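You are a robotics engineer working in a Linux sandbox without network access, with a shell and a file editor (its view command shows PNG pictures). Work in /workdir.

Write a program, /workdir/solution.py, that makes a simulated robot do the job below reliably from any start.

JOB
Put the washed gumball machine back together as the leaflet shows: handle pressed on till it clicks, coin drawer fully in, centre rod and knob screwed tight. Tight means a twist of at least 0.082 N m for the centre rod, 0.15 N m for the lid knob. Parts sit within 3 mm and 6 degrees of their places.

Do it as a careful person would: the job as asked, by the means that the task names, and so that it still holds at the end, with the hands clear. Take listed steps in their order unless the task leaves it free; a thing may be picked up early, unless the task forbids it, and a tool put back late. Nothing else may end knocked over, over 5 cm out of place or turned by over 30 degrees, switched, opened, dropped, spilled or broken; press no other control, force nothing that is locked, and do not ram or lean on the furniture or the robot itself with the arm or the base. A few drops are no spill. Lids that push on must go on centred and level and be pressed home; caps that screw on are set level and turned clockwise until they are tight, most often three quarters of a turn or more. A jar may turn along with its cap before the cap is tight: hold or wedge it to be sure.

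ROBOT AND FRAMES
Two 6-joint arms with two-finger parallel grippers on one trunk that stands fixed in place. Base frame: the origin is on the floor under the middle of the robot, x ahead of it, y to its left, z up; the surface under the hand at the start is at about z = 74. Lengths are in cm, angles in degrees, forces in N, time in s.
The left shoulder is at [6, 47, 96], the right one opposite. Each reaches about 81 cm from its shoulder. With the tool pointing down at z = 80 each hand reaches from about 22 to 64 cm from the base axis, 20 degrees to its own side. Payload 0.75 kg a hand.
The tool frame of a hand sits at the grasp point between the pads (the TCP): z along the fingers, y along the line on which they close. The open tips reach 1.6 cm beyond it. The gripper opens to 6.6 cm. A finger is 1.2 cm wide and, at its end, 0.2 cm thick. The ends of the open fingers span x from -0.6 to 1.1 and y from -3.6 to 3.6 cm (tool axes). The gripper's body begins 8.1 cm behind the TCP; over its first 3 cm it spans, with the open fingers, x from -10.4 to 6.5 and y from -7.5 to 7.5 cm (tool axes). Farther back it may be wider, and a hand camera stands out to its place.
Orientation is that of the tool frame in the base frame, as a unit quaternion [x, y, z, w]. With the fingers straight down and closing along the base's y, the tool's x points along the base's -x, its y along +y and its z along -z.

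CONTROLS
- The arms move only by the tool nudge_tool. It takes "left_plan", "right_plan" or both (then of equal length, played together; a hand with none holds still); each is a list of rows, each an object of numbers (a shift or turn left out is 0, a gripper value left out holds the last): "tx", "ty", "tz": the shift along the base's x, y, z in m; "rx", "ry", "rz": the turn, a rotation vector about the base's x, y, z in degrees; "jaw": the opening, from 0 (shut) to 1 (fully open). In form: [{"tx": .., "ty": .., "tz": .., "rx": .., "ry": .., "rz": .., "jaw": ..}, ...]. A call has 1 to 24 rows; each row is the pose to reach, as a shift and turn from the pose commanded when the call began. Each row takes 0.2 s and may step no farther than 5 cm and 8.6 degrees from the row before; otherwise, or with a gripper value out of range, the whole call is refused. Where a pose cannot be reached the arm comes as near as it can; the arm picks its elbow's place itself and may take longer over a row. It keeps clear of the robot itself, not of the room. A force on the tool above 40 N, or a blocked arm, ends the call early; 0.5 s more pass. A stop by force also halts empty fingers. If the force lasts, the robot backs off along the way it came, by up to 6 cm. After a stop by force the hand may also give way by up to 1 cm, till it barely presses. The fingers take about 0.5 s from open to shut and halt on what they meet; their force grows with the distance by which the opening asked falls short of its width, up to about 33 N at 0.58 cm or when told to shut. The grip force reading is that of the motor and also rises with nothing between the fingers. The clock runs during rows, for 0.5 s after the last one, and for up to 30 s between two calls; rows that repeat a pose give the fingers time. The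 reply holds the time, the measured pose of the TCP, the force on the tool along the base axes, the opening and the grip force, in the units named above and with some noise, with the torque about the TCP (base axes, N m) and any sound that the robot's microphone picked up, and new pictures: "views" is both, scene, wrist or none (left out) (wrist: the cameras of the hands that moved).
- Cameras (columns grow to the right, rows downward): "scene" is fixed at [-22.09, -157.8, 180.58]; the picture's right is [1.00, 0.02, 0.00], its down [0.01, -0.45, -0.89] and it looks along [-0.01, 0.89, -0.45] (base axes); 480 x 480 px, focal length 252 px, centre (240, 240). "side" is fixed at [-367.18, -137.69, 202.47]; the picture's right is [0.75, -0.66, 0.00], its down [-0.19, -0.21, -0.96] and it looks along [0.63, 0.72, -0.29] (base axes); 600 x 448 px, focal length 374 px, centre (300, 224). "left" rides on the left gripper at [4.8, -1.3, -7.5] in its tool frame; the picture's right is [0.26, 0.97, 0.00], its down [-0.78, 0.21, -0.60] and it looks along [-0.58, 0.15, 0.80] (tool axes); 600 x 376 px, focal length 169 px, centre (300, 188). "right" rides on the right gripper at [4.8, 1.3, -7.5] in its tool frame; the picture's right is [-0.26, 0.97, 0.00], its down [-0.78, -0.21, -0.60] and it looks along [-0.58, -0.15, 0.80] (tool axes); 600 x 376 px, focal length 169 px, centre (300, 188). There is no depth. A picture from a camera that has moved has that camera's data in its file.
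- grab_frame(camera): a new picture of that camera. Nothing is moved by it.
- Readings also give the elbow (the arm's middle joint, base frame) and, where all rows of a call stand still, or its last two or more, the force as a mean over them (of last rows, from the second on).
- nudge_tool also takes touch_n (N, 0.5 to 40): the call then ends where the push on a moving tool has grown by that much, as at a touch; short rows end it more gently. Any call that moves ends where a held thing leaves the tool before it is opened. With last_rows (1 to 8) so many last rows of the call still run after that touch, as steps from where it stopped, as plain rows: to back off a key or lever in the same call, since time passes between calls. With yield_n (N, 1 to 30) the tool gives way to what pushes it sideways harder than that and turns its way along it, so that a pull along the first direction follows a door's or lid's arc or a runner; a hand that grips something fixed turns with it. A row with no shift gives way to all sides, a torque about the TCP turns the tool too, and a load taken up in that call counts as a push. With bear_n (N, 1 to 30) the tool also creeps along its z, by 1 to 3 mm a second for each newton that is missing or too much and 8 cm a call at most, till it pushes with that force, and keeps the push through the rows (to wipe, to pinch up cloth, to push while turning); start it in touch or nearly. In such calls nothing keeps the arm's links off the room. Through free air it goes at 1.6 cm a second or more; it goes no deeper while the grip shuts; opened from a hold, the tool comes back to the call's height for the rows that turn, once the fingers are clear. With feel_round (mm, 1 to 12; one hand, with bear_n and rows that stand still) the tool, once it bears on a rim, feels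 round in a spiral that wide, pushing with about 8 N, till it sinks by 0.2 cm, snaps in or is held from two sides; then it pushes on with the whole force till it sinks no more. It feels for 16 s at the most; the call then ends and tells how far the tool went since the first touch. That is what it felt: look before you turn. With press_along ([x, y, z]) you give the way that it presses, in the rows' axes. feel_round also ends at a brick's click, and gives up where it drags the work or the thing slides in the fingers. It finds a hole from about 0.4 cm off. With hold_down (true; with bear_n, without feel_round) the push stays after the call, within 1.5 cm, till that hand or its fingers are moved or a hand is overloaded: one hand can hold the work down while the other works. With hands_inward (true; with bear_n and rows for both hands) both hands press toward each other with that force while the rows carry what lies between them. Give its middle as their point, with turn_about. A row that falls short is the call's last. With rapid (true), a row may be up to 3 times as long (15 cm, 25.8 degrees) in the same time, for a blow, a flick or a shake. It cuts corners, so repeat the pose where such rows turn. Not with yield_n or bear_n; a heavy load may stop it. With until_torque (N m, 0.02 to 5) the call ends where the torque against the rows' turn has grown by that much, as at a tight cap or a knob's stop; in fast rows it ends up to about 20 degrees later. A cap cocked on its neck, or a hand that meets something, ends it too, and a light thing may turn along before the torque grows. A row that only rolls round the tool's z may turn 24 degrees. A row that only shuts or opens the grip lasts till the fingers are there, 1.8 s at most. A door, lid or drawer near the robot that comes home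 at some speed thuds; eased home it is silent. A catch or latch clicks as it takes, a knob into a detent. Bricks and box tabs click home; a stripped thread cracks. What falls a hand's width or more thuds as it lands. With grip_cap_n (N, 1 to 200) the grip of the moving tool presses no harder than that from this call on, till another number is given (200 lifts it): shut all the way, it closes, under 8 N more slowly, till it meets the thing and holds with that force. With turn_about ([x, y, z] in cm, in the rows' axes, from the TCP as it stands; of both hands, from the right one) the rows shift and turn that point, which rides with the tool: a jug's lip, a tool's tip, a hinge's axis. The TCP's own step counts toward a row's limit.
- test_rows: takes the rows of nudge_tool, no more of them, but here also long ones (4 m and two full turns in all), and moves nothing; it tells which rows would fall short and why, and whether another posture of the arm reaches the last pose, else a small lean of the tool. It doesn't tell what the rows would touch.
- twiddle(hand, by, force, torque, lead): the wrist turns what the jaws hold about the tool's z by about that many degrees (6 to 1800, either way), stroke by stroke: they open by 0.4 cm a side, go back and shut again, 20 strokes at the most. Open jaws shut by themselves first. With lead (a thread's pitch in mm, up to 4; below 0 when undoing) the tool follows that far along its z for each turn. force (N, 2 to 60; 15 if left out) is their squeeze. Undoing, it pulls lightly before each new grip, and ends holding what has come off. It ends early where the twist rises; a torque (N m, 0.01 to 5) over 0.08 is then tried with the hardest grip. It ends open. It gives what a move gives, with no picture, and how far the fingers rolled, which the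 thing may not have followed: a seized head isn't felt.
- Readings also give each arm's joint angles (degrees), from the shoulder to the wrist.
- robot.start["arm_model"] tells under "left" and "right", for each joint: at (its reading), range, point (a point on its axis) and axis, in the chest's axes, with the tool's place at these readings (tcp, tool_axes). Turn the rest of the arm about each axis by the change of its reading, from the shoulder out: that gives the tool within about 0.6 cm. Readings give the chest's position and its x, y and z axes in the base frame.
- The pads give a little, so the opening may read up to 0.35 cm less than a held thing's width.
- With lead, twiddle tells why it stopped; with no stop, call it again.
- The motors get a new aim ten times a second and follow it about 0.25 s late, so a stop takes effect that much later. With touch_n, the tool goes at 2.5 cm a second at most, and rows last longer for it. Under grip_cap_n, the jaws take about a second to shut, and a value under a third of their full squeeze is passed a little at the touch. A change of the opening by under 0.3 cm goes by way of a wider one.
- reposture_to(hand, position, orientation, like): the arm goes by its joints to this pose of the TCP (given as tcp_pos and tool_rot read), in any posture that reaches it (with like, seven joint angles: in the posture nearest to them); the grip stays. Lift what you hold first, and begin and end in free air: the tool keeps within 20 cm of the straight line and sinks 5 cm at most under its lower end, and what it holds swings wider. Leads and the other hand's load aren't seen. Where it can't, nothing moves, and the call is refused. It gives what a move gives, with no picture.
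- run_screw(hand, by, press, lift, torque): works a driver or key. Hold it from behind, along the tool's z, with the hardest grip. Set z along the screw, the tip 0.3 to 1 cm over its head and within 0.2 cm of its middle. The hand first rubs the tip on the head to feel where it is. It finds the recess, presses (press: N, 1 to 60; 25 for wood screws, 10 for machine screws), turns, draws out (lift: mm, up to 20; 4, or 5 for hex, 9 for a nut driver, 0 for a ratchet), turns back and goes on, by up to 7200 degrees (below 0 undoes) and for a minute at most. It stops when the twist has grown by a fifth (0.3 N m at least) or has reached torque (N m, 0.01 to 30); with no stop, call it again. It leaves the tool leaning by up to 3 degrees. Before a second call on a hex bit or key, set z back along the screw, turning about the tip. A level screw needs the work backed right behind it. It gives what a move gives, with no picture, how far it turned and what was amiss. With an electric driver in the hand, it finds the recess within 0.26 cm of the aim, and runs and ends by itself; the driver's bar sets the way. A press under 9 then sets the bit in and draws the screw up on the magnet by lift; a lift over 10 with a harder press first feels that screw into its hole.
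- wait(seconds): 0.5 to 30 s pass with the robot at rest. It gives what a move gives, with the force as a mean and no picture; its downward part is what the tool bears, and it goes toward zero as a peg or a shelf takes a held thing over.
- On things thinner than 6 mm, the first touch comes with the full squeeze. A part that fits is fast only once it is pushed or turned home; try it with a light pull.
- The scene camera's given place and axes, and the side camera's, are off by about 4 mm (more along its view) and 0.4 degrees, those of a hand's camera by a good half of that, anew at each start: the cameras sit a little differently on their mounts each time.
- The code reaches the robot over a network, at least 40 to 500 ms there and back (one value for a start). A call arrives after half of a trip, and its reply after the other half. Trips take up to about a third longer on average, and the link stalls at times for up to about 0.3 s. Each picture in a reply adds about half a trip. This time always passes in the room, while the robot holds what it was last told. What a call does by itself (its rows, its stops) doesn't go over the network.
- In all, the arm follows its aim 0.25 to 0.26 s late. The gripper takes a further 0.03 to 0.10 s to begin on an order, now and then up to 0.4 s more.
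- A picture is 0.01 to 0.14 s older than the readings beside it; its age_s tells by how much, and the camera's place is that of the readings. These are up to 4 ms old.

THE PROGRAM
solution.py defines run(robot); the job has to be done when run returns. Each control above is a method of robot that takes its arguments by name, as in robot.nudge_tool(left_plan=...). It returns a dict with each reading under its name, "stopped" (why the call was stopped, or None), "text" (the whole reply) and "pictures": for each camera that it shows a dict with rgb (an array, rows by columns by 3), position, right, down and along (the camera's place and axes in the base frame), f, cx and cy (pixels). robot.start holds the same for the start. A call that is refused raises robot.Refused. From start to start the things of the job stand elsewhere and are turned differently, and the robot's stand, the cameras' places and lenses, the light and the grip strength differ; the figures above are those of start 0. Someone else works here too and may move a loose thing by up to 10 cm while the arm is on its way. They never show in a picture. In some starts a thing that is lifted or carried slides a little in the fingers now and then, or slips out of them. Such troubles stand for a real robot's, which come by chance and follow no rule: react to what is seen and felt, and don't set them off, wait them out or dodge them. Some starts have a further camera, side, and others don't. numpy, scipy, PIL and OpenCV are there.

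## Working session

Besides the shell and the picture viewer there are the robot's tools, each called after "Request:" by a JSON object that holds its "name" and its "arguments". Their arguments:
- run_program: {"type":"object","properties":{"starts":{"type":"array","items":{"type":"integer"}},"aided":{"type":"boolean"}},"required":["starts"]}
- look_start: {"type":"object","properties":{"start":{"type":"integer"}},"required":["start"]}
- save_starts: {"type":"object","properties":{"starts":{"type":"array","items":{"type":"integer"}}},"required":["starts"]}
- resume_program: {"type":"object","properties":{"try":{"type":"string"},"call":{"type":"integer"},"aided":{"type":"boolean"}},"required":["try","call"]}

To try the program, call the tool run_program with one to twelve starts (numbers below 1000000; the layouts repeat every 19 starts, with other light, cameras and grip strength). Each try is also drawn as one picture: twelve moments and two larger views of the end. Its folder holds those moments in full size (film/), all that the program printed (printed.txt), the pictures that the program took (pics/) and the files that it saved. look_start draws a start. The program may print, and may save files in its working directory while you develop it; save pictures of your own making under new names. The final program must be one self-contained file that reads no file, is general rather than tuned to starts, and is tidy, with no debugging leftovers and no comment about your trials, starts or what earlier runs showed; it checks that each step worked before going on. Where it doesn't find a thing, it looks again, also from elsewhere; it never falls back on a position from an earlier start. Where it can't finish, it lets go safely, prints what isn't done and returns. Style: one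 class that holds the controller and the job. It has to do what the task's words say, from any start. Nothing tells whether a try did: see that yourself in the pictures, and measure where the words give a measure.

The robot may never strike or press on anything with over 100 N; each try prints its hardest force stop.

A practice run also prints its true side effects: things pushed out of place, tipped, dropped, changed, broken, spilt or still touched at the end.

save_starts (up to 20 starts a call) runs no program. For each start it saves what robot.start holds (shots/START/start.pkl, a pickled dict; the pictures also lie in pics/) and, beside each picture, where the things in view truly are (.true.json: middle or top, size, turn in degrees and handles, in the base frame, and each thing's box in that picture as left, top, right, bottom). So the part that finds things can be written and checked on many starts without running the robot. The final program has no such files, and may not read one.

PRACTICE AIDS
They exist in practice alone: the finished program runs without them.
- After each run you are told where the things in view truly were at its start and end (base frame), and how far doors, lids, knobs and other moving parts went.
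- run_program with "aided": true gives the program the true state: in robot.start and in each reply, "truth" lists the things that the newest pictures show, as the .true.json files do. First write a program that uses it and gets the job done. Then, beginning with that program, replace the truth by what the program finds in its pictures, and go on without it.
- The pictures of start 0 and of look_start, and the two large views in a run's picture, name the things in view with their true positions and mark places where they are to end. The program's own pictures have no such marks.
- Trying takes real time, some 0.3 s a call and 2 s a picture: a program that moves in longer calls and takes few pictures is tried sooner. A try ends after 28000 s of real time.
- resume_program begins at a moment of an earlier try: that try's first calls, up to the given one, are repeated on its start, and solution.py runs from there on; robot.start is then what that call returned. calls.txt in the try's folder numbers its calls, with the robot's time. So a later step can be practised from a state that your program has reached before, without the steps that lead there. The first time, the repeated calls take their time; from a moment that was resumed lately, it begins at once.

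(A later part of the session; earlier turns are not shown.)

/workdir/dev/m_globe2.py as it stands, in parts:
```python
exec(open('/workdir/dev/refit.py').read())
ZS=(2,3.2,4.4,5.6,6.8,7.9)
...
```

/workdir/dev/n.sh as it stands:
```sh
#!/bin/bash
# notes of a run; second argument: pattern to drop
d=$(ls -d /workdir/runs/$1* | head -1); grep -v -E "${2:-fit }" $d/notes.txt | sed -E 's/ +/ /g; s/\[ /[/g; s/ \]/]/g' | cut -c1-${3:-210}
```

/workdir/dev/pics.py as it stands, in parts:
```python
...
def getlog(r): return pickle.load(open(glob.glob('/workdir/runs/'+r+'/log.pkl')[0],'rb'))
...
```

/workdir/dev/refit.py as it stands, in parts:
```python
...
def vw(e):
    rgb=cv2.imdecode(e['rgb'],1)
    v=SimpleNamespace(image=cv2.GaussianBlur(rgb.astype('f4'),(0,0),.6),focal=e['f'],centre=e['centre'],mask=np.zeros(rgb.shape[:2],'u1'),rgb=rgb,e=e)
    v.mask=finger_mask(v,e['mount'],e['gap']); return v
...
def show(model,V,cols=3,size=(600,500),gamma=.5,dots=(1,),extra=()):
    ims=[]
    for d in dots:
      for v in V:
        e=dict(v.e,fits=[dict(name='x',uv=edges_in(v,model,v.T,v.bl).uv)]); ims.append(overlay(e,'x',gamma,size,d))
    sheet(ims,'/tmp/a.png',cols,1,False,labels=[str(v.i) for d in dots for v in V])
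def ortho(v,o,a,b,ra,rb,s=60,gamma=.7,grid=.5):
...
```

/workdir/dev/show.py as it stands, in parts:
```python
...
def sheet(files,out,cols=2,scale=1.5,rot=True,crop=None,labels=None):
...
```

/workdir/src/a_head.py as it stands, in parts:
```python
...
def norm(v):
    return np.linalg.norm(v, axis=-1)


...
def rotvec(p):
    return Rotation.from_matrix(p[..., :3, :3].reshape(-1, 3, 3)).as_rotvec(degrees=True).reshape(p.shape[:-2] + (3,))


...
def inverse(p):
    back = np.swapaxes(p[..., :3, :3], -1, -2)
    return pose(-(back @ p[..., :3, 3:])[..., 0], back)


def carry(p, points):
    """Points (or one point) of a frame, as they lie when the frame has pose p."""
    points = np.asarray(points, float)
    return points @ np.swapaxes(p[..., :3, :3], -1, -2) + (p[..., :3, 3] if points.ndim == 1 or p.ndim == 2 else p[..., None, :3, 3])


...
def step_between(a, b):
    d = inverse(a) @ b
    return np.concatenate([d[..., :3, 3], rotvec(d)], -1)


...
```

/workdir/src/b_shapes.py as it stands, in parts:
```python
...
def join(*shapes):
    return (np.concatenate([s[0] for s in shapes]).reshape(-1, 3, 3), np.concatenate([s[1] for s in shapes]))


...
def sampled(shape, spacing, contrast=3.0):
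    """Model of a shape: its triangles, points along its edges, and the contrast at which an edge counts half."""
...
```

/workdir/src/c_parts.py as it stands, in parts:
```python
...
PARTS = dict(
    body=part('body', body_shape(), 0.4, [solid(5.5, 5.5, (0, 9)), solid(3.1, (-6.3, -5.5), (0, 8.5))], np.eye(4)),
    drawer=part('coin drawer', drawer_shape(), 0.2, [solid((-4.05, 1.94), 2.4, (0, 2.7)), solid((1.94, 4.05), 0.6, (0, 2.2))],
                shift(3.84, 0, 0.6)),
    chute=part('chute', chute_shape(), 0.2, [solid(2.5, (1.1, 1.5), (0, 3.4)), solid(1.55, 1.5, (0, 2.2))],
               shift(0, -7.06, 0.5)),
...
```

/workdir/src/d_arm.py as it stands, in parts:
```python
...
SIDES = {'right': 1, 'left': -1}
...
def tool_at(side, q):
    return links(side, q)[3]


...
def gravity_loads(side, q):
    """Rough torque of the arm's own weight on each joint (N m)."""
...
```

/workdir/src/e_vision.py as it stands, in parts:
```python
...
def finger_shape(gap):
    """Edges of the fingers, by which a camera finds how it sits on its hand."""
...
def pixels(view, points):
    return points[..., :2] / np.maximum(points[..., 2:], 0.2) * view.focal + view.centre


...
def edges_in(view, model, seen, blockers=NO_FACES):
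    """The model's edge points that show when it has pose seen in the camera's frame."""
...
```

```bash
cd /workdir; dev/n.sh 022_start13 | grep -A60 -E "\] handle " | cut -c1-230 | tail -n +3; echo -----; dev/n.sh 022_start6 | grep -A60 -E "\] handle " | cut -c1-200| tail -n +3 | grep -v TRUE;  echo -----; dev/n.sh 022_start9 | grep -A60 -E "\] handle " | cut -c1-200 | tail -n +3 | tail -14
```

```text
[403 c203 p52] offset enter [-0.04 -0.81 -0.02] [-0.5 0. 0.4] [-5. 0. 0.]
[410 c207 p52] offset enter [-0.04 -1.08 -0.] [-0.1 -0.1 -0.1] [3. -0. -2.]
[413 c209 p53] offset enter [0.12 -0.28 0.04] [0.7 -0.4 -0.5] [4. -1. -3.]
[415 c211 p54] at 0 rel [0.15 -0.16 -0.01] [-0.1 -0.3 -0.2] F [6. -1. -4.] hold [-0. 0. 0. -0. -0. 0.]
[415 c211 p54] TRUE handle in body [-0.14 -7.86 5.6] yaw 179.00 tilt 90 body [37.3, -8.0, 78.5] 19.00 0
[418 c213 p55] at -0.50 rel [0.17 0.17 -0.08] [-0.3 0.1 -1.] F [-5. -2. -2.] hold [0. 0. 0. -0. -0. 0.]
[418 c213 p55] TRUE handle in body [-0.1 -7.45 5.5] yaw 179.00 tilt 90 body [37.3, -8.0, 78.5] 19.00 0
[418 c213 p55] brace 0.68 [-0.52 5.15 8.12]
[439 c225 p57] <nudge_tool> heard: snap
[442 c227 p58] at -0.30 rel [0.23 0.42 0.03] [0.3 -0.8 -0.2] F [7. -1. -2.] hold [-0. 0. 0. -0. -0. 0.]
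[442 c227 p58] TRUE handle in body [0.02 -7.45 5.6] yaw -179.00 tilt 90 body [37.3, -8.0, 78.5] 18.00 0
[444 c229 p59] at -1 rel [0.22 0.28 -0.06] [-0.5 -0.3 -0.6] F [-2. -5. -2.] hold [-0. 0. 0. -0. -0. 0.]
[444 c229 p59] TRUE handle in body [0.02 -7.45 5.5] yaw -180.00 tilt 90 body [37.3, -8.0, 78.5] 18.00 0
[447 c231 p60] at -1.70 rel [0.23 0.26 -0.07] [-0.6 -0.4 -0.6] F [-11. -16. 6.] hold [-0. 0. 0. -0. -0. 0.]
[447 c231 p60] TRUE handle in body [0.15 -7.39 5.5] yaw -180.00 tilt 90 body [37.3, -8.0, 78.5] 18.00 0
[451 c233 p61] at -2.50 rel [0.28 0.44 -0.03] [0.7 -0.7 -1.3] F [-14. -22. 7.] hold [-0. -0.1 0. -1.6 -0. 0.]
[451 c233 p61] TRUE handle in body [0.03 -7.39 5.5] yaw -180.00 tilt 91 body [37.4, -8.0, 78.5] 19.00 0
[455 c235 p62] at -3.30 rel [0.29 0.18 -0.05] [-0.6 -0.2 -1.7] F [-8. -20. 2.] hold [-0. -0.4 0.8 -2.2 -0.1 0.6]
[455 c235 p62] TRUE handle in body [0.12 -7.42 5.5] yaw -180.00 tilt 90 body [37.4, -7.9, 78.5] 19.00 0
[455 c236 p62] <nudge_tool> stopped in row 8 (right hand): the force on the tool passed its limit at 40 N ; the commanded pose is now the measured one
[459 c237 p63] at -4 rel [0.3 0.04 -0.15] [-2.1 0.1 -2.] F [-2. -1. 1.] hold [-0. -0.4 0.8 -2.2 -0.1 0.6]
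[459 c237 p63] TRUE handle in body [-0. -7.42 5.5] yaw -180.00 tilt 91 body [37.5, -7.8, 78.5] 20.00 0
[462 c239 p64] at 0 rel [0.35 0.1 0.59] [-0.8 -0.4 -1.] F [-7. -0. -5.] hold [-0. -0.4 0.9 -0.8 -0.2 0.7]
[462 c239 p64] TRUE handle in body [0.09 -7.46 6.1] yaw -179.00 tilt 90 body [37.5, -7.8, 78.5] 20.00 0
[468 c243 p65] TRUE handle in body [0.03 -7.39 5.5] yaw -180.00 tilt 91 body [37.4, -7.9, 78.5] 19.00 0
[472 c246 p66] TRUE handle in body [0.03 -7.39 5.5] yaw -180.00 tilt 91 body [37.4, -7.9, 78.5] 19.00 0
[472 c246 p66] real 366.69 cpu 31.44
-----
[391 c194 p56] offset enter [-0.02 -0.48 0.06] [-0.1 -0.1 -0.1] [-8. -1. 1.]
[394 c196 p57] at 0 rel [0.1 -0.15 -0.04] [-0. 0.1 -0.2] F [-5. -1. -2.] hold [0. 0. -0. -0. -0. 0.]
[396 c198 p58] at -0.50 rel [0.03 0.49 0.] [0.1 -0.4 -0.] F [5. -1. -4.] hold [0. 0. -0. -0. 0. 0.]
[396 c198 p58] brace 4.01 [-0.8 5.15 7.89]
[420 c212 p61] at -0.30 rel [-0.02 0.42 0.] [-0.2 0.4 2.3] F [-11. -0. 0.] hold [0. 0. -0. -0. 0. 0.]
[420 c213 p61] <nudge_tool> heard: snap
[423 c214 p62] at -1 rel [0.04 0.54 -0.1] [-0.5 0.1 0.3] F [-0. -6. -1.] hold [0. 0. -0. -0. 0. 0.]
[426 c216 p63] at -1.70 rel [0.01 0.52 -0.07] [0.2 0. 0.] F [2. -13. 1.] hold [0. 0. -0. -0. -0. 0.]
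[429 c218 p64] at -2.50 rel [0.05 0.55 -0.07] [-0.3 0.1 -0.5] F [-4. -23. 6.] hold [0. 0. -0. -0. -0. -0.]
[429 c219 p64] <nudge_tool> stopped in row 7 (right hand): the force on the tool passed its limit at 40 N ; the commanded pose is now the measured one
[432 c220 p65] at -3.30 rel [0.02 0.55 -0.08] [-0.6 0. -0.5] F [2. 0. -1.] hold [0. 0. -0. -0. -0. -0.]
[436 c222 p66] EXC sight:1346 < review:1464 < push:1596 < job:1660 < dev_run:1565 RuntimeError('the body is not where it was')
[436 c222 p66] real 342.81 cpu 34.56
-----
[517 c286 p62] offset enter [0.02 -0.7 -0.12] [-0.3 -0.3 -0.5] [-3. -0. -3.]
[519 c288 p63] at 0 rel [0. -0.65 -0.11] [0.1 0.3 -0.4] F [-8. -4. -1.] hold [0. -0. -0. 0. -0. 0.]
[519 c288 p63] TRUE handle in body [0.14 -8.33 5.3] yaw 179.00 tilt 90 body [42.8, -8.6, 78.5] 22.00 0
[522 c290 p64] at -0.50 rel [0. -0.55 -0.] [-0.1 -0.5 -0.9] F [-0. -7. -0.] hold [0. -0. -0. 0. -0. 0.]
[522 c290 p64] TRUE handle in body [0.21 -8.14 5.4] yaw 179.00 tilt 89 body [42.8, -8.6, 78.5] 22.00 0
[522 c290 p64] brace 4.19 [-0.8 5.15 7.89]
[537 c298 p66] EXC take:1361 < brace:1648 < job:1660 < dev_run:1565 RuntimeError('the body was missed')
[537 c298 p66] real 416.76 cpu 38.18
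```

```bash
cd /workdir && dev/n.sh 022_start4 | grep -A60 -E "\] rod " | cut -c1-200 | tail -n +3; echo -----; dev/n.sh 022_start10 | grep -A60 -E "\] rod " | cut -c1-200| tail -n +8 | grep -E "stroke|cap|<|TRUE"; dev/n.sh 022_start3 | tail -4
```

```text
[253 c137 p36] offset enter [0.01 -0.07 1.38] [-0.5 -0.1 -0.1] [6. 9. -4.]
[256 c139 p37] at 0.10 rel [-0.02 -0.04 -0.01] [0.1 0.1 -0.4] F [-3. -3. -0.] hold [0. -0. -0. 0. 0. -0.]
[256 c139 p37] TRUE rod in body [0.13 -0.01 15.2] yaw -180.00 tilt 1 body [29.9, -2.7, 78.5] -176.00 0
[258 c141 p38] at -0.10 rel [0. -0.07 0.02] [-0.2 0.3 0.1] F [6. 9. -5.] hold [0. -0. -0. 0. 0. -0.]
[258 c141 p38] TRUE rod in body [0.23 0.08 15.2] yaw -180.00 tilt 1 body [29.9, -2.7, 78.5] -176.00 0
[266 c145 p39] stroke 313.44 M -0.02 q6 159.58 lag 0.30 gap 1.18 gf 10.80 F [9. 13. 4.] yaw 51.00 [82.1, 96.0] body -176.00 rod 51.00 z 93.20
[281 c151 p40] stroke 613.42 M -0.10 q6 159.72 lag 0.06 gap 1.15 gf 10.80 F [-4. -9. -6.] yaw 111.00 [82.0, 96.0] body -177.00 rod 111.00 z 93.09
[296 c157 p41] stroke 913.40 M -0.08 q6 159.62 lag 0.36 gap 1.16 gf 9.80 F [1. 1. -0.] yaw 171.00 [81.9, 95.9] body -177.00 rod 171.00 z 92.92
[310 c163 p42] stroke 1213.10 M 0.00 q6 159.82 lag 0.01 gap 1.17 gf 10.80 F [5. 10. 1.] yaw -129.00 [81.8, 95.8] body -179.00 rod -129.00 z 92.90
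[324 c169 p43] stroke 1513.14 M -0.02 q6 159.74 lag 0.28 gap 1.15 gf 12.10 F [10. 19. 5.] yaw -70.00 [81.7, 95.7] body -179.00 rod -70.00 z 92.87
[339 c175 p44] stroke 1813.12 M -0.03 q6 159.77 lag 0.15 gap 1.17 gf 11.10 F [0. -2. -0.] yaw -10.00 [81.6, 95.6] body -179.00 rod -10.00 z 92.74
[355 c181 p45] stroke 2112.78 M -0.07 q6 159.38 lag 0.57 gap 1.29 gf 11.10 F [0. 0. 0.] yaw 151.00 [81.6, 95.6] body 178.00 rod 151.00 z 92.69
[364 c186 p45] <nudge_tool> stopped in row 14 (right hand): the held thing left the tool; the commanded pose is now the measured one
[369 c187 p46] stroke 2302.53 M -0.06 q6 49.55 lag 0.00 gap 0.01 gf 24.60 F [-2. 2. 1.] yaw 136.00 [81.9, 96.0] body 164.00 rod 136.00 z 92.96
[380 c194 p47] cap 8 M -0.15 q6 -118.98 lag 0.22 gap 1.28 gf 5.70 F [-1. 3. -0.] yaw 136.00 [81.7, 95.7] body 164.00 rod 136.00 z 92.95
[384 c197 p48] cap 8 M -0.11 q6 -107.43 lag 0.67 gap 1.19 gf 8.20 F [1. 9. 1.] yaw 136.00 [81.7, 95.7] body 164.00 rod 136.00 z 93.00
[387 c200 p49] cap 12 M -0.17 q6 -95.64 lag 0.87 gap 1.17 gf 14.00 F [1. 11. -2.] yaw 135.00 [81.7, 95.8] body 164.00 rod 135.00 z 93.03
[391 c203 p50] cap 12 M -0.14 q6 -83.48 lag 0.71 gap 1.23 gf 13.00 F [2. 10. 0.] yaw 135.00 [81.8, 95.8] body 163.00 rod 135.00 z 93.08
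[394 c206 p51] cap 18 M 0.01 q6 -71.00 lag 0.24 gap 1.10 gf 18.00 F [3. 14. 3.] yaw 135.00 [81.8, 95.9] body 163.00 rod 135.00 z 93.13
[398 c209 p52] cap 18 M -0.08 q6 -58.98 lag 0.22 gap 1.04 gf 18.70 F [4. 14. 2.] yaw 135.00 [81.8, 95.9] body 164.00 rod 135.00 z 93.18
[402 c212 p53] cap 25 M -0.15 q6 -47.09 lag 0.33 gap 0.94 gf 31.10 F [-4. -2. -5.] yaw 135.00 [81.9, 96.0] body 164.00 rod 135.00 z 93.27
[405 c215 p54] cap 200 M -0.07 q6 -35.10 lag 0.34 gap 0.94 gf 31.60 F [3. 4. -0.] yaw 123.00 [81.9, 95.9] body 156.00 rod 123.00 z 93.23
[409 c218 p55] cap 200 M -0.13 q6 -23.21 lag 0.45 gap 0.91 gf 30.70 F [0. -6. -6.] yaw 111.00 [81.8, 95.9] body 145.00 rod 111.00 z 93.11
[412 c221 p56] cap 200 M -0.22 q6 -11.69 lag 0.92 gap 0.91 gf 30.60 F [11. 9. 2.] yaw 103.00 [81.8, 95.9] body 137.00 rod 103.00 z 93.11
[418 c225 p57] TRUE rod in body [0.01 0.02 14.6] yaw -34.00 tilt 0 body [30.0, -4.7, 78.5] 137.00 0
[418 c225 p57] CHECKPOINT rod call 225
[470 c244 p61] TROUBLE the body is not where it was [3.01, 1.11]
[470 c244 p61] EXC sight:1346 < review:1464 < present:1476 < got:1602 < job:1667 < dev_run:1565 RuntimeError('the body is not where it was')
[470 c244 p61] real 419.92 cpu 33.74
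-----
[431 c224 p51] stroke 295.43 M -0.00 q6 159.71 lag 0.45 gap 1.15 gf 11.60 F [-2. -3. -2.] yaw -82.00 [82.2, 96.2] body -26.00 rod -82.00 z 92.82
[447 c230 p52] stroke 594.93 M -0.11 q6 159.54 lag 0.44 gap 1.13 gf 12.20 F [3. 6. 1.] yaw -19.00 [82.1, 96.2] body -29.00 rod -19.00 z 92.72
[462 c236 p53] stroke 894.92 M -0.06 q6 159.61 lag 0.41 gap 1.13 gf 11.10 F [2. 5. 0.] yaw 40.00 [82.0, 96.0] body -30.00 rod 40.00 z 92.57
[477 c242 p54] stroke 1194.71 M 0.04 q6 159.81 lag 0.20 gap 1.15 gf 11.90 F [-3. -4. 0.] yaw 99.00 [81.9, 95.9] body -30.00 rod 99.00 z 92.47
[493 c248 p55] stroke 1494.21 M -0.07 q6 159.32 lag 0.68 gap 1.17 gf 11.90 F [-1. -2. 0.] yaw 159.00 [81.8, 95.8] body -30.00 rod 159.00 z 92.37
[508 c254 p56] stroke 1794.02 M -0.10 q6 159.30 lag 0.64 gap 1.17 gf 11.50 F [3. 3. 0.] yaw -141.00 [81.7, 95.7] body -30.00 rod -141.00 z 92.26
[523 c260 p57] stroke 2093.83 M -0.11 q6 159.64 lag 0.40 gap 1.12 gf 12.00 F [4. 4. 0.] yaw -81.00 [81.7, 95.6] body -30.00 rod -81.00 z 92.16
[540 c266 p58] stroke 2393.21 M -0.03 q6 159.49 lag 0.46 gap 0.90 gf 7.50 F [-2. -1. -1.] yaw 66.00 [81.7, 95.8] body -30.00 rod 66.00 z 92.22
[549 c271 p58] <nudge_tool> stopped in row 13 (right hand): the held thing left the tool; the commanded pose is now the measured one
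[555 c272 p59] stroke 2551.45 M -0.02 q6 17.95 lag 0.00 gap 0.00 gf 22.70 F [-10. -9. -3.] yaw 57.00 [81.8, 95.8] body -38.00 rod 57.00 z 92.26
[567 c279 p60] cap 8 M 0.03 q6 -150.11 lag 0.19 gap 1.05 gf 8.00 F [-5. -5. 0.] yaw 59.00 [81.6, 95.6] body -36.00 rod 59.00 z 92.29
[571 c282 p61] cap 8 M -0.01 q6 -138.10 lag 0.18 gap 0.76 gf 14.40 F [-0. 4. 0.] yaw 59.00 [81.6, 95.6] body -36.00 rod 59.00 z 92.31
[575 c285 p62] cap 12 M 0.01 q6 -126.08 lag 0.16 gap 0.22 gf 13.50 F [-1. 5. 1.] yaw 59.00 [81.6, 95.6] body -36.00 rod 59.00 z 92.31
[577 c287 p62] <nudge_tool> stopped in row 4 (right hand): the held thing left the tool; the commanded pose is now the measured one
[578 c288 p63] cap 12 M -0.10 q6 -121.87 lag 0.00 gap 0.01 gf 25.60 F [-2. 1. 1.] yaw 60.00 [81.6, 95.6] body -36.00 rod 60.00 z 92.36
[582 c291 p64] cap 18 M -0.05 q6 -110.18 lag 0.31 gap 0.01 gf 25.50 F [-3. 0. -2.] yaw 59.00 [81.7, 95.7] body -36.00 rod 59.00 z 92.39
[586 c294 p65] cap 18 M -0.07 q6 -98.07 lag 0.19 gap 0.01 gf 25.50 F [-3. -0. -3.] yaw 59.00 [81.7, 95.8] body -36.00 rod 59.00 z 92.43
[592 c298 p66] TRUE rod in body [-0.01 -0.04 14.6] yaw 96.00 tilt 0 body [33.9, -6.8, 78.5] -36.00 0
[641 c319 p72] EXC sight:1346 < review:1464 < present:1476 < got:1602 < job:1667 < dev_run:1565 RuntimeError('the body is not where it was')
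[93 c37 p10] <nudge_tool> stopped in row 9 (left hand): the held thing left the tool; the commanded pose is now the measured one
[95 c37 p10] EXC command:813 < send:829 < send:1543 < follow:849 < slide:892 < pick:1370 < move:1384 < bring_body:1419 < job:1662 < dev_run:1565 RuntimeError('the coin plate slipped out of the fingers')
[95 c37 p10] real 56.04 cpu 6.95
```

```bash
cd /workdir && export OMP_NUM_THREADS=1 && cat > dev/v_hand.py <<'E'
# python dev/v_hand.py run:id ... : zoom on the pinch with fingers, held part and last fits
exec(open('/workdir/dev/refit.py').read())
ims=[];lab=[];o=dict(s=4.,g=.45,cols=3,dots=1)
for a in sys.argv[1:]:
    if '=' in a: k,v=a.split('='); o[k]=eval(v)
for a in [a for a in sys.argv[1:] if ':' in a]:
    r,i=a.split(':'); e=getlog(r)['log'][int(i)]; v=vw(e); s=o['s']
    c=pixels(v,carry(inverse(e['mount']),np.array([0,0,2.5]))); W,H=640,560
    im=(255*(v.rgb/255.)**o['g']).astype('u1'); im=cv2.warpAffine(im,np.array([[s,0,W/2-s*c[0]],[0,s,H/2-s*c[1]]]),(W,H),flags=cv2.INTER_CUBIC)
    sets={}
    for f in e['fits']: sets.setdefault(f['name'],f['uv']) if f['name']==e['held'] else sets.__setitem__(f['name'],f['uv'])
    v.mask[:]=0; sets['fing']=edges_in(v,sampled(finger_shape(e['gap']),.15),inverse(e['mount'])).uv
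    for k,(n,u) in enumerate(sets.items() if o['dots'] else []):
        for q in u: cv2.circle(im,tuple(np.round((np.array([W,H])/2+s*(q-c))*16).astype(int).tolist()),16,(255,128,0) if n=='fing' else [(0,255,255),(0,255,0),(255,0,255),(255,255,0)][k%4],-1,cv2.LINE_AA,4)
    ims.append(im); lab.append(a+' '+' '.join('%s %.2f'%(f['name'][:3],f['worth']) for f in e['fits']))
sheet(ims,'/tmp/a.png',o['cols'],1,False,labels=lab)
E
python dev/v_hand.py 022_start13:51 022_start13:53 022_start13:57 022_start9:60 022_start9:62 022_start6:56
```

```text
(no output)
```

View /tmp/a.png

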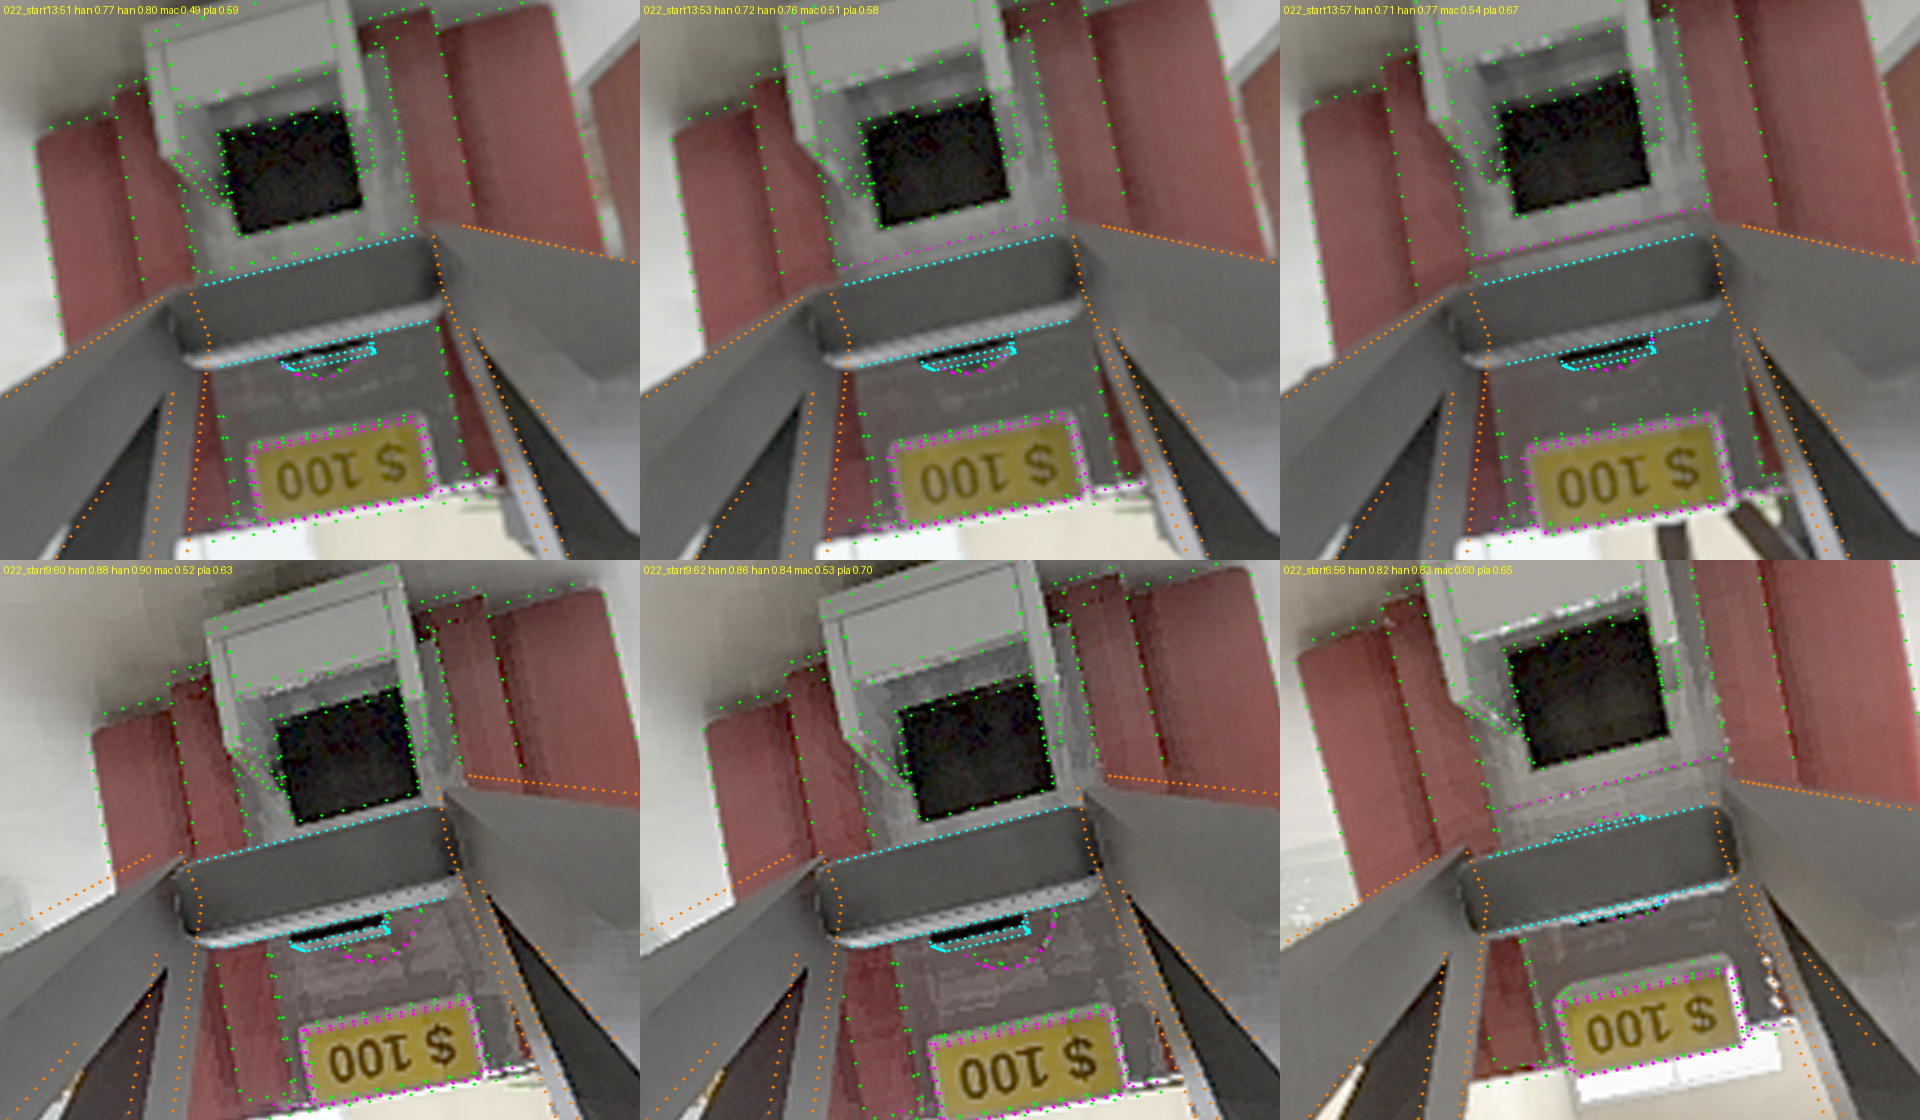

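```bash
cd /workdir && export OMP_NUM_THREADS=1 && cat > /tmp/t.py <<'E'
exec(open('/workdir/dev/refit.py').read())
for r,ids in (('022_start13',(50,51,53,57,58,59)),('022_start9',(60,62,63,64)),('022_start6',(56,58,62,63))):
    L=getlog(r)['log']
    for i in ids:
        e=L[i]; F={}
        for f in e['fits']: F.setdefault(f['name'],f)
        if 'plate' not in F: print(r,i,list(F)); continue
        B=F['machine']['seen']; B2=F['plate']['seen']@inverse(PARTS['plate'].seat); H=F['handle']['seen']; S=PARTS['handle'].seat
        print(r,i,'viaBody',(inverse(B)@H)[:3,3]-S[:3,3],'viaPlate',(inverse(B2)@H)[:3,3]-S[:3,3],'cam in body',inverse(B)[:3,3],'pinch',carry(e['hold'],(0,0,1.75)),'gap',e['gap'],'mount',e['mount'][:3,3])
E
python /tmp/t.py
```

```text
022_start13 50 viaBody [-0.27 -1.41  0.15] viaPlate [-0.24 -1.33  0.13] cam in body [ -1.45 -19.04   7.5 ] pinch [ 0.4  -0.06  1.03] gap 3.7 mount [ 5.16  1.16 -7.55]
022_start13 51 viaBody [-0.25 -0.74  0.1 ] viaPlate [-0.27 -0.81  0.05] cam in body [ -1.34 -18.38   7.44] pinch [ 0.4  -0.06  1.03] gap 3.7 mount [ 5.16  1.16 -7.55]
022_start13 53 viaBody [-0.11 -0.31  0.12] viaPlate [-0.08 -0.15  0.06] cam in body [ -1.38 -17.91   7.51] pinch [ 0.4  -0.06  1.03] gap 3.7 mount [ 5.16  1.17 -7.55]
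022_start13 57 viaBody [-0.05  0.19  0.14] viaPlate [-0.    0.41  0.06] cam in body [ -1.29 -17.4    7.48] pinch [ 0.42 -0.06  1.02] gap 3.7 mount [ 5.16  1.16 -7.54]
022_start13 58 viaBody [-0.02  0.21  0.03] viaPlate [-0.02  0.29  0.  ] cam in body [ -1.32 -17.36   7.48] pinch [ 0.42 -0.06  1.02] gap 3.7 mount [ 5.16  1.17 -7.54]
022_start13 59 viaBody [ 0.04  0.21 -0.02] viaPlate [-0.01  0.29 -0.01] cam in body [ -1.26 -17.35   7.47] pinch [ 0.42 -0.06  1.02] gap 3.7 mount [ 5.16  1.16 -7.54]
022_start9 60 viaBody [ 0.37 -1.66  0.04] viaPlate [ 0.29 -1.56 -0.05] cam in body [ -0.99 -18.72   7.36] pinch [0.13 0.04 0.93] gap 3.71 mount [ 4.4   1.33 -7.3 ]
022_start9 62 viaBody [ 0.28 -0.81 -0.14] viaPlate [ 0.22 -0.73 -0.22] cam in body [ -1.13 -17.86   7.18] pinch [0.13 0.04 0.93] gap 3.71 mount [ 4.4   1.34 -7.29]
022_start9 63 viaBody [ 0.24 -0.75 -0.08] viaPlate [ 0.2  -0.62 -0.13] cam in body [ -1.27 -17.77   7.3 ] pinch [0.13 0.04 0.93] gap 3.71 mount [ 4.4   1.34 -7.29]
022_start9 64 ['machine']
022_start6 56 viaBody [ 0.14 -0.09  0.01] viaPlate [ 0.13  0.03 -0.  ] cam in body [ -1.24 -18.07   5.61] pinch [0.06 0.04 1.37] gap 3.65 mount [ 4.73  1.38 -7.46]
022_start6 58 ['machine']
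022_start6 62 viaBody [ 0.08  0.62 -0.02] viaPlate [ 0.05  0.66 -0.04] cam in body [ -1.3  -17.37   5.52] pinch [0.06 0.04 1.37] gap 3.65 mount [ 4.73  1.38 -7.46]
022_start6 63 viaBody [ 0.11  0.66 -0.05] viaPlate [ 0.06  0.69 -0.05] cam in body [ -1.37 -17.31   5.61] pinch [0.06 0.04 1.37] gap 3.65 mount [ 4.73  1.38 -7.46]
```

```bash
cd /workdir && export OMP_NUM_THREADS=1 && cat > /tmp/t.py <<'E'
exec(open('/workdir/dev/refit.py').read())
for r,ids in (('022_start13',(10,30,40,50,51,53,57,58,59)),('022_start9',(20,40,60,62,63,64)),('022_start6',(56,58,62,63))):
    G=getlog(r); L=G['log']
    for i in ids:
        e=L[i]; w=[w for w in G['wr'] if w['call']<=e['call'] and w['side']==e['side']][-1]
        print(r,i,e['side'],e['call']-w['call'],w['read'].round(1),(e['read']-w['read']),step_between(tool_at(e['side'],w['read']),tool_at(e['side'],e['read'])))
E
python /tmp/t.py
```

```text
022_start13 10 right 1 [42.1 34.5 85.5 -2.5 57.8 61.6] [-0.08 -0.05  0.05 -0.03 -0.03 -0.05] [-0.06 -0.04 -0.02 -0.01 -0.04  0.  ]
022_start13 30 right 1 [ 29.5  32.  102.1  39.8  47.   68.2] [-0.27 -0.01  0.21  0.23 -0.11 -0.52] [-0.19 -0.01 -0.04 -0.12  0.08 -0.04]
022_start13 40 right 1 [  23.    29.3  102.1   63.7   66.1 -128.5] [ 0.11 -0.53  0.68 -0.02 -0.35 -0.14] [-0.07  0.23 -0.02  0.09  0.23 -0.09]
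022_start13 50 right 1 [  22.4   36.6  104.    61.7   57.2 -135. ] [ 0.11 -0.48  0.74  0.09 -0.39 -0.29] [-0.07  0.24 -0.02  0.08  0.22 -0.13]
022_start13 51 right 1 [  23.4   36.6  104.1   62.6   56.3 -135. ] [ 0.1  -0.49  0.68  0.06 -0.34 -0.26] [-0.08  0.22 -0.05  0.07  0.21 -0.15]
022_start13 53 right 1 [  24.1   36.5  104.2   63.1   55.4 -134.4] [ 0.13 -0.52  0.74  0.12 -0.4  -0.02] [-0.09  0.24 -0.04  0.11  0.22  0.12]
022_start13 57 right 1 [  24.5   36.6  103.9   63.5   55.6 -134.7] [ 0.1  -0.46  0.74  0.14 -0.42 -0.26] [-0.04  0.23 -0.03  0.12  0.22 -0.05]
022_start13 58 right 1 [  24.7   36.7  103.6   62.8   55.2 -133.5] [ 0.14 -0.54  0.78  0.13 -0.46 -0.25] [-0.08  0.24 -0.04  0.14  0.25 -0.1 ]
022_start13 59 right 1 [  24.8   36.8  103.4   62.7   55.1 -133.4] [ 0.17 -0.53  0.74  0.06 -0.44 -0.19] [-0.1   0.24 -0.02  0.08  0.27 -0.12]
022_start9 20 right 1 [  64.2   52.4   65.7  -31.3   36.2 -122.2] [-0.08  0.49 -1.16  0.37  0.61 -0.62] [ 0.28 -0.07  0.09 -0.1   0.04 -0.05]
022_start9 40 right 1 [  20.4   37.4   85.2   58.2   70.8 -116.4] [-0.05  0.43 -0.64 -0.09  0.12  0.07] [ 0.09 -0.22  0.01  0.02  0.02 -0.1 ]
022_start9 60 right 1 [  17.2   46.    84.7   58.9   67.7 -125.1] [-0.01  0.51 -0.8  -0.15  0.16  0.24] [ 0.11 -0.24  0.05 -0.02  0.03 -0.04]
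022_start9 62 right 1 [  18.3   46.3   84.4   59.1   67.4 -124.2] [-0.07  0.46 -0.73 -0.15  0.19  0.15] [ 0.12 -0.22  0.01 -0.01  0.01 -0.08]
022_start9 63 right 1 [  18.5   46.    84.4   58.9   67.  -124.3] [-0.05  0.48 -0.73 -0.19  0.17  0.14] [ 0.14 -0.21  0.03 -0.04  0.05 -0.1 ]
022_start9 64 left 1 [ 68.4  65.4  26.3 -31.2  86.7 -86.2] [-0.08  0.01 -0.05 -0.07  0.04 -0.13] [ 0.11 -0.01  0.03  0.04  0.07  0.04]
022_start6 56 right 1 [  14.3   41.8  102.9   76.9   61.5 -140.6] [ 0.22  0.1  -0.38 -0.21  0.08  0.46] [-0.11 -0.05  0.13 -0.24  0.02  0.02]
022_start6 58 left 1 [  66.2   62.4   31.7  -31.7   77.  -105.6] [ 0.02 -0.44  0.83 -0.1  -0.31  0.24] [-0.02 -0.08 -0.04  0.02  0.04  0.  ]
022_start6 62 right 1 [  15.8   41.3  104.6   80.1   59.7 -141.5] [ 0.16  0.08 -0.34 -0.21  0.04  0.45] [-0.09 -0.06  0.1  -0.18  0.03  0.04]
022_start6 63 right 1 [  16.3   41.3  104.1   80.1   58.9 -140.7] [ 0.18  0.09 -0.33 -0.25  0.04  0.44] [-0.09 -0.02  0.12 -0.23  0.06  0.02]
```

```bash
cd /workdir && export OMP_NUM_THREADS=1 && for s in 6 13 9; do grep -E "fit handle" runs/022_start$s/notes.txt | sed -E 's/ +/ /g; s/\[ /[/g; s/ \]/]/g' | cut -c1-190 | grep -v "sd \[0. 0. 0. 0. 0. 0.\]" | tail -n +1 | head -9; echo; done; cat > /tmp/t.py <<'E'
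exec(open('/workdir/dev/refit.py').read())
D=[]
for r in ('022_start13','022_start9','022_start6','022_start4'):
    W=getlog(r)['wr']
    for a,b in zip(W,W[1:]):
        if a['side']==b['side'] and np.allclose(a['aim'],b['aim']) and not a['held'] and not b['held']: D.append(norm(step_between(tool_at(a['side'],a['read']),tool_at(a['side'],b['read']))[:3]))
print(np.round(D,2))
E
python /tmp/t.py
```

```text
[329 c158 p46] fit handle pic 45 score 0.95 weight 39.41 share 0.71 off [-0.12 -0.01 -0.05 0.02 -0.01 -0.59] sd [0.7 0.7 0.1 0.2 0.3 5.7]
[331 c160 p47] fit handle pic 46 score 0.94 weight 45.94 share 0.71 off [0.01 -0.03 -0.04 0. -0. -0.01] sd [0.1 0.1 0.1 0.2 0.3 0.7]
[337 c164 p48] fit handle pic 47 score 0.92 weight 45.49 share 0.60 off [0.05 0.08 -0.07 -0.04 -0.04 0.21] sd [0. 0.1 0.1 1.5 0.8 0.8]
[347 c167 p49] fit handle pic 48 score 0.91 weight 45.10 share 0.60 off [0. 0.01 -0.1 -0.75 0. 0.] sd [0. 0.1 0.1 1.2 0.1 0.1]
[347 c167 p49] fit handle pic 48 score 0.92 weight 45.22 share 0.60 off [0. -0.01 -0.19 -0.07 0.04 0.04] sd [0. 0.3 0.3 2.5 0.4 0.4]
[347 c167 p49] fit handle pic 48 score 0.91 weight 45.09 share 0.60 off [0.01 0.21 -0.06 4.99 -0.01 0.02] sd [0. 0.1 0.1 3.5 0.3 0.3]
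[347 c167 p49] fit handle pic 48 score 0.91 weight 45.04 share 0.60 off [0.01 -0.2 -0.12 -6.58 0.04 0.04] sd [0. 0.1 0.1 3.5 0.3 0.3]
[347 c167 p49] fit handle pic 48 score 0.87 weight 45.18 share 0.60 off [0.01 0.44 0.03 11.58 -0.04 0.01] sd [0. 0.1 0.1 3.5 0.3 0.3]
[347 c167 p49] fit handle pic 48 score 0.86 weight 45.08 share 0.60 off [0.01 -0.43 -0.1 -13.46 0.06 0.05] sd [0. 0.1 0.1 3.5 0.3 0.3]

[366 c181 p47] fit handle pic 46 score 0.88 weight 37.37 share 0.71 off [-0.14 0.42 -0.05 -0.04 -0.02 -0.34] sd [0.7 0.7 0.1 0.2 0.2 5.7]
[368 c183 p48] fit handle pic 47 score 0.86 weight 42.18 share 0.69 off [-0.03 -0. -0.04 -0.04 0. 0.04] sd [0.1 0.1 0.1 0.2 0.2 0.8]
[379 c190 p49] fit handle pic 48 score 0.78 weight 37.48 share 0.57 off [-0.07 0.1 0.07 0.08 0.46 0.11] sd [0. 0.1 0.1 1.5 0.8 0.8]
[389 c193 p50] fit handle pic 49 score 0.87 weight 37.41 share 0.57 off [-0. -0.03 -0. -0.05 0. 0.02] sd [0. 0.1 0.1 1.2 0.1 0.1]
[392 c195 p51] fit handle pic 50 score 0.86 weight 37.28 share 0.56 off [-0. -0. 0.02 -0.31 0. 0.01] sd [0. 0.1 0.1 1.2 0.1 0.1]
[403 c203 p52] fit handle pic 51 score 0.80 weight 37.32 share 0.56 off [-0. -0.01 0.03 -0.36 0. 0.01] sd [0. 0.1 0.1 1.2 0.1 0.1]
[413 c209 p53] fit handle pic 52 score 0.76 weight 37.53 share 0.56 off [-0. -0.02 0.03 -0.67 0. 0.01] sd [0. 0.1 0.1 1.2 0.1 0.1]
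[415 c211 p54] fit handle pic 53 score 0.76 weight 37.74 share 0.56 off [-0. -0.03 0.02 -1.05 0. 0.] sd [0. 0.1 0.1 1.2 0.1 0.1]
[418 c213 p55] fit handle pic 54 score 0.78 weight 37.08 share 0.56 off [0. 0.01 0.02 -0.04 -0. 0.01] sd [0. 0.1 0.1 1.2 0.1 0.1]

[452 c246 p52] fit handle pic 51 score 0.88 weight 39.53 share 0.71 off [-0.03 -0.04 0.02 -0. 0.02 -0.02] sd [0.7 0.7 0.1 0.2 0.2 5.7]
[453 c248 p53] fit handle pic 52 score 0.88 weight 46.68 share 0.71 off [0. 0.01 0.05 0.01 0.02 0.02] sd [0.1 0.1 0.1 0.2 0.2 0.7]
[463 c255 p54] fit handle pic 53 score 0.89 weight 47.35 share 0.60 off [0.03 -0.09 0.04 -0.06 0.14 0.91] sd [0. 0.1 0.1 1.5 0.8 0.8]
[472 c258 p55] fit handle pic 54 score 0.93 weight 47.36 share 0.60 off [0. 0. 0. 0.01 -0. 0.01] sd [0. 0.1 0.1 1.2 0.1 0.1]
[481 c263 p56] fit handle pic 55 score 0.93 weight 39.94 share 0.71 off [0.1 0.21 -0.04 0.01 0.01 0.59] sd [0.6 0.6 0.1 0.2 0.3 5.7]
[484 c265 p57] fit handle pic 56 score 0.94 weight 39.24 share 0.71 off [-0.14 0.01 -0.03 -0. 0.11 -0.] sd [0.1 0.1 0.1 0.2 0.2 0.7]
[486 c267 p58] fit handle pic 57 score 0.92 weight 44.11 share 0.69 off [-0.03 -0. -0.02 -0.02 0.04 -0.07] sd [0.1 0.1 0.1 0.2 0.2 0.5]
[495 c274 p59] fit handle pic 58 score 0.92 weight 41.21 share 0.58 off [0.04 -0.19 -0.04 0.13 -0.2 -0.16] sd [0. 0.1 0.1 1.5 0.8 0.8]
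[505 c277 p60] fit handle pic 59 score 0.82 weight 40.82 share 0.58 off [-0. -0.01 0.02 -0.1 -0. 0.02] sd [0. 0.1 0.1 1.2 0.1 0.1]

[0.02 0.06 0.02 0.04 0.11 0.03 0.17 0.02 0.01 0.01 0.03 0.05 0.04 0.15 0.01 0.04 0.03 0.07 0.08 0.04 0.06 0.12 0.05 0.03 0.03 0.02 0.04 0.04 0.05]
```

```bash
cd /workdir && export OMP_NUM_THREADS=1 && cat > /tmp/t.py <<'E'
exec(open('/workdir/dev/refit.py').read())
for r in ('022_start13','022_start9','022_start6','022_start4','022_start10'):
  for side in SIDES:
    A=[];B=[];G=[]
    for w in getlog(r)['wr']:
        if w['side']!=side or not w['known'] or not w['ok']: continue
        q=w['read']; T=tool_at(side,q+np.r_[np.zeros((1,6)),np.eye(6)]*.01)
        J=np.c_[(T[1:,:3,3]-T[0,:3,3])/100,np.radians(rotvec(T[1:]@inverse(T[0])))]/np.radians(.01)
        A.append(-J@np.r_[w['F'],w['M']]); B.append(w['aim']-q); G.append(gravity_loads(side,q))
    A,B,G=map(np.array,(A,B,G)); o=[]
    if len(A)<40: continue
    for j in range(6):
        M=np.c_[A[:,j],np.ones(len(A)),G[:,j]]; x=np.linalg.lstsq(M,B[:,j],rcond=None)[0]; o.append('%.2f(c%.2f g%.2f r%.2f s%.2f)'%(x[0],x[1],x[2],(M@x-B[:,j]).std(),A[:,j].std()))
    print(r,side[0],len(A),' '.join(o))
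E
python /tmp/t.py
```

```text
022_start13 r 140 0.24(c0.06 g0.00 r0.23 s1.29) 0.04(c-0.43 g-0.12 r0.17 s0.96) 0.03(c0.32 g-0.19 r0.21 s2.19) 0.43(c0.01 g-0.39 r0.26 s0.51) 0.08(c0.00 g-0.17 r0.20 s1.03) 1.97(c0.06 g0.00 r0.26 s0.08)
022_start9 r 187 0.12(c0.02 g0.00 r0.19 s1.00) 0.08(c0.01 g-0.17 r0.17 s0.95) 0.04(c-0.10 g-0.07 r0.17 s1.74) 0.13(c0.07 g-0.59 r0.18 s0.45) 0.05(c-0.00 g-0.29 r0.17 s0.93) 1.96(c-0.06 g0.00 r0.21 s0.04)
022_start6 r 121 0.21(c0.04 g0.00 r0.13 s1.02) 0.03(c-0.14 g-0.15 r0.13 s0.85) 0.02(c-0.04 g-0.09 r0.13 s1.72) 0.45(c0.01 g-0.53 r0.21 s0.33) 0.08(c-0.02 g-0.30 r0.16 s0.83) 3.12(c0.05 g0.00 r0.20 s0.09)
022_start4 r 97 0.29(c-0.05 g0.00 r0.14 s0.81) 0.00(c0.07 g-0.19 r0.14 s1.40) 0.01(c0.02 g-0.11 r0.22 s2.74) 0.57(c0.05 g-0.41 r0.15 s0.27) 0.07(c0.06 g-0.49 r0.19 s1.42) 2.21(c-0.00 g0.00 r0.19 s0.07)
022_start4 l 41 0.03(c0.05 g0.00 r0.14 s0.48) -0.02(c-0.17 g-0.15 r0.11 s1.33) 0.04(c0.08 g-0.12 r0.29 s2.53) -0.00(c-0.01 g-0.08 r0.19 s0.18) -0.02(c0.00 g-0.23 r0.22 s1.36) -1.72(c0.09 g0.00 r0.21 s0.04)
022_start10 r 158 0.27(c0.04 g0.00 r0.10 s0.68) 0.05(c-0.17 g-0.14 r0.17 s1.25) 0.02(c-0.33 g-0.02 r0.12 s2.08) 0.43(c-0.00 g-0.54 r0.13 s0.23) 0.04(c0.01 g0.03 r0.18 s0.99) 2.68(c0.05 g0.00 r0.14 s0.05)
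022_start10 l 40 0.03(c-0.02 g0.00 r0.06 s0.52) -0.04(c-0.04 g-0.18 r0.12 s1.72) 0.02(c-0.22 g-0.03 r0.20 s3.01) 0.21(c0.02 g-0.38 r0.14 s0.24) 0.03(c-0.05 g-0.32 r0.21 s2.06) 1.20(c0.01 g0.00 r0.15 s0.04)
```

```bash
cd /workdir && export OMP_NUM_THREADS=1 && cat > /tmp/t.py <<'E'
exec(open('/workdir/dev/refit.py').read())
for r in ('022_start13','022_start6','022_start4','021_start5'):
    for w in getlog(r)['wr']:
        side=w['side']
        if not w['known'] or not w['ok'] or norm(np.array(w['F']))<13.5: continue
        q=w['read']; T=tool_at(side,q+np.r_[np.zeros((1,6)),np.eye(6)]*.01)
        J=np.c_[(T[1:,:3,3]-T[0,:3,3])/100,np.radians(rotvec(T[1:]@inverse(T[0])))]/np.radians(.01)
        print(r[-6:],w['call'],np.round(w['F']),'tau',(-J@np.r_[w['F'],w['M']]).round(1),'lead',w['aim']-q,'g',gravity_loads(side,q).round(1)[1:5])
E
python /tmp/t.py | sed -E 's/ +/ /g' | head -24
```

```text
tart13 28 [-11. -10. -3.] tau [ 0.3 -2.8 -5.4 0.2 -2.7 0.1] lead [ 0.35 -1.33 -0.78 -0.03 0.11 0.52] g [8.1 3.5 0. 0. ]
tart13 33 [-11. -10. -3.] tau [-0.1 -3. -5.4 0. -2.6 0.1] lead [ 0.22 -1.29 -0.37 -0.11 -0.28 0.36] g [8.3 3.4 0. 0. ]
tart13 41 [14. 5. 0.] tau [ 3.1 1.4 4.4 0.8 2.2 -0.4] lead [ 0.99 -1.14 0.04 0.61 0.52 -1.05] g [8. 3.3 0. 0. ]
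tart13 43 [17. 10. 1.] tau [ 3. 2.3 6.3 0.8 3.2 -0.4] lead [ 1.1 -1.41 0.38 0.62 0.09 -1. ] g [8. 3.3 0. 0. ]
tart13 57 [-17. -7. 2.] tau [-1.8 -1.9 -3.7 0.4 -2.4 0.1] lead [-0.03 -1.72 -0.52 0.52 -0.16 -0.35] g [10.5 4. -0.2 0.3]
tart13 58 [22. 10. -6.] tau [ 1.9 -0.9 2.9 -0.1 2.7 -0. ] lead [-0.04 -2.21 -0.4 -0.23 -0.01 0.65] g [10.4 4. -0.2 0.3]
tart13 219 [-8. 16. -3.] tau [ 0.8 -3.7 -5.3 -0.3 -3.2 -0. ] lead [-0.08 -0.91 -1.38 -0.11 0.16 -0.13] g [9.8 3.8 0.1 0. ]
tart13 222 [-8. 15. -2.] tau [ 0.3 -3. -4.8 -0.2 -3. 0. ] lead [ 0.01 -1.5 -0.47 -0.04 -0.27 -0.13] g [9.8 3.8 0.1 0. ]
tart13 223 [-8. 17. -3.] tau [ 0.6 -3.7 -5.5 -0.2 -3.4 0.1] lead [ 0.01 -1.53 -0.35 -0.04 -0.27 -0.14] g [9.8 3.8 0.1 0. ]
tart13 224 [-9. 18. -1.] tau [ 0.6 -2.7 -5.1 -0.2 -3.5 0. ] lead [-0.01 -1.5 0.05 -0.01 -0.44 -0.09] g [9.8 3.8 0.1 0. ]
tart13 230 [ -5. -18. 6.] tau [ 4.6 0.6 -3.2 1.9 -0.6 -0.1] lead [ 1.68 -1.04 -0.43 1.3 0.11 0.46] g [ 7.5 2.5 -0.3 -0.3]
tart13 232 [ -6. -26. 8.] tau [ 7. 0.6 -4.3 2.6 -0.6 -0.2] lead [ 2.45 -0.79 -0.83 1.97 0.13 0.39] g [ 7.5 2.5 -0.3 -0.3]
tart13 234 [ -1. -22. 2.] tau [ 7.3 -0.7 -3.3 2.3 0.6 -0.1] lead [ 2.47 -1.15 -0.6 2.03 0.21 -0.02] g [ 7.6 2.6 -0.3 -0.3]
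tart13 244 [-9. 19. -1.] tau [ 0.9 -3. -5.4 -0.1 -3.7 -0. ] lead [ 0.08 -1.49 0.1 0.12 -1.28 -1.21] g [9.8 3.8 0.1 0. ]
tart13 245 [ 8. -18. 1.] tau [-1. 2.2 4.6 -0.1 3.5 -0. ] lead [ 0.25 -1.68 -0.38 -0.02 -0.82 -0.79] g [9.7 3.8 0.1 0. ]
start6 204 [ 8. -16. -2.] tau [-1.5 1.5 3. -0. 3.5 -0. ] lead [ 0.05 -1.85 -0.29 -0.28 0.16 0.13] g [10.5 3.9 0.4 0.1]
start6 206 [-9. 20. -0.] tau [ 2.4 -2.9 -4.1 -0.1 -4. -0. ] lead [-0.03 -1.9 0.38 -0.16 -0.32 0.17] g [10.5 3.9 0.4 0.1]
start6 207 [-10. 23. 1.] tau [ 2.7 -2.5 -4.2 0.1 -4.6 -0. ] lead [-0.08 -1.85 0.95 -0.08 -0.65 0.3 ] g [10.5 3.9 0.4 0.1]
start6 209 [-10. 22. 0.] tau [ 2.4 -2.8 -4.3 -0. -4.4 -0. ] lead [-0.07 -1.72 0.58 0. -0.49 0.18] g [10.5 3.9 0.4 0.1]
start6 217 [ -2. -23. 6.] tau [ 7.7 1.2 -1.9 1.6 -0.2 0.1] lead [ 2.2 -1.19 -0.72 1.76 -0.58 0.44] g [ 7.6 2.3 -0.3 -0.5]
start4 23 [ 9. -16. -0.] tau [ 0.5 1.1 3.4 0.2 3.5 -0.1] lead [-0.09 -1.63 -0.99 0.23 0.35 0.13] g [ 9.8 3.7 -0.1 -0.2]
start4 66 [ 6. -14. 0.] tau [-0.2 1.2 4. 0.3 2.6 0. ] lead [-0.04 -1.47 -0.38 0.1 -0.06 -0.1 ] g [8.9 3.7 0.1 0.1]
start4 102 [ -4. -12. -4.] tau [ 1.1 -3. -5. -0.2 -2.2 -0.1] lead [-0.12 -1.27 -0.66 0.12 0.01 -0.06] g [8.1 3.5 0.1 0.1]
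start4 117 [10. 9. 0.] tau [-0.2 1. 4.3 -0. 2.5 -0. ] lead [ 0.13 -1.29 -0.69 0.08 0.32 0.04] g [7.5 3.4 0. 0. ]
```

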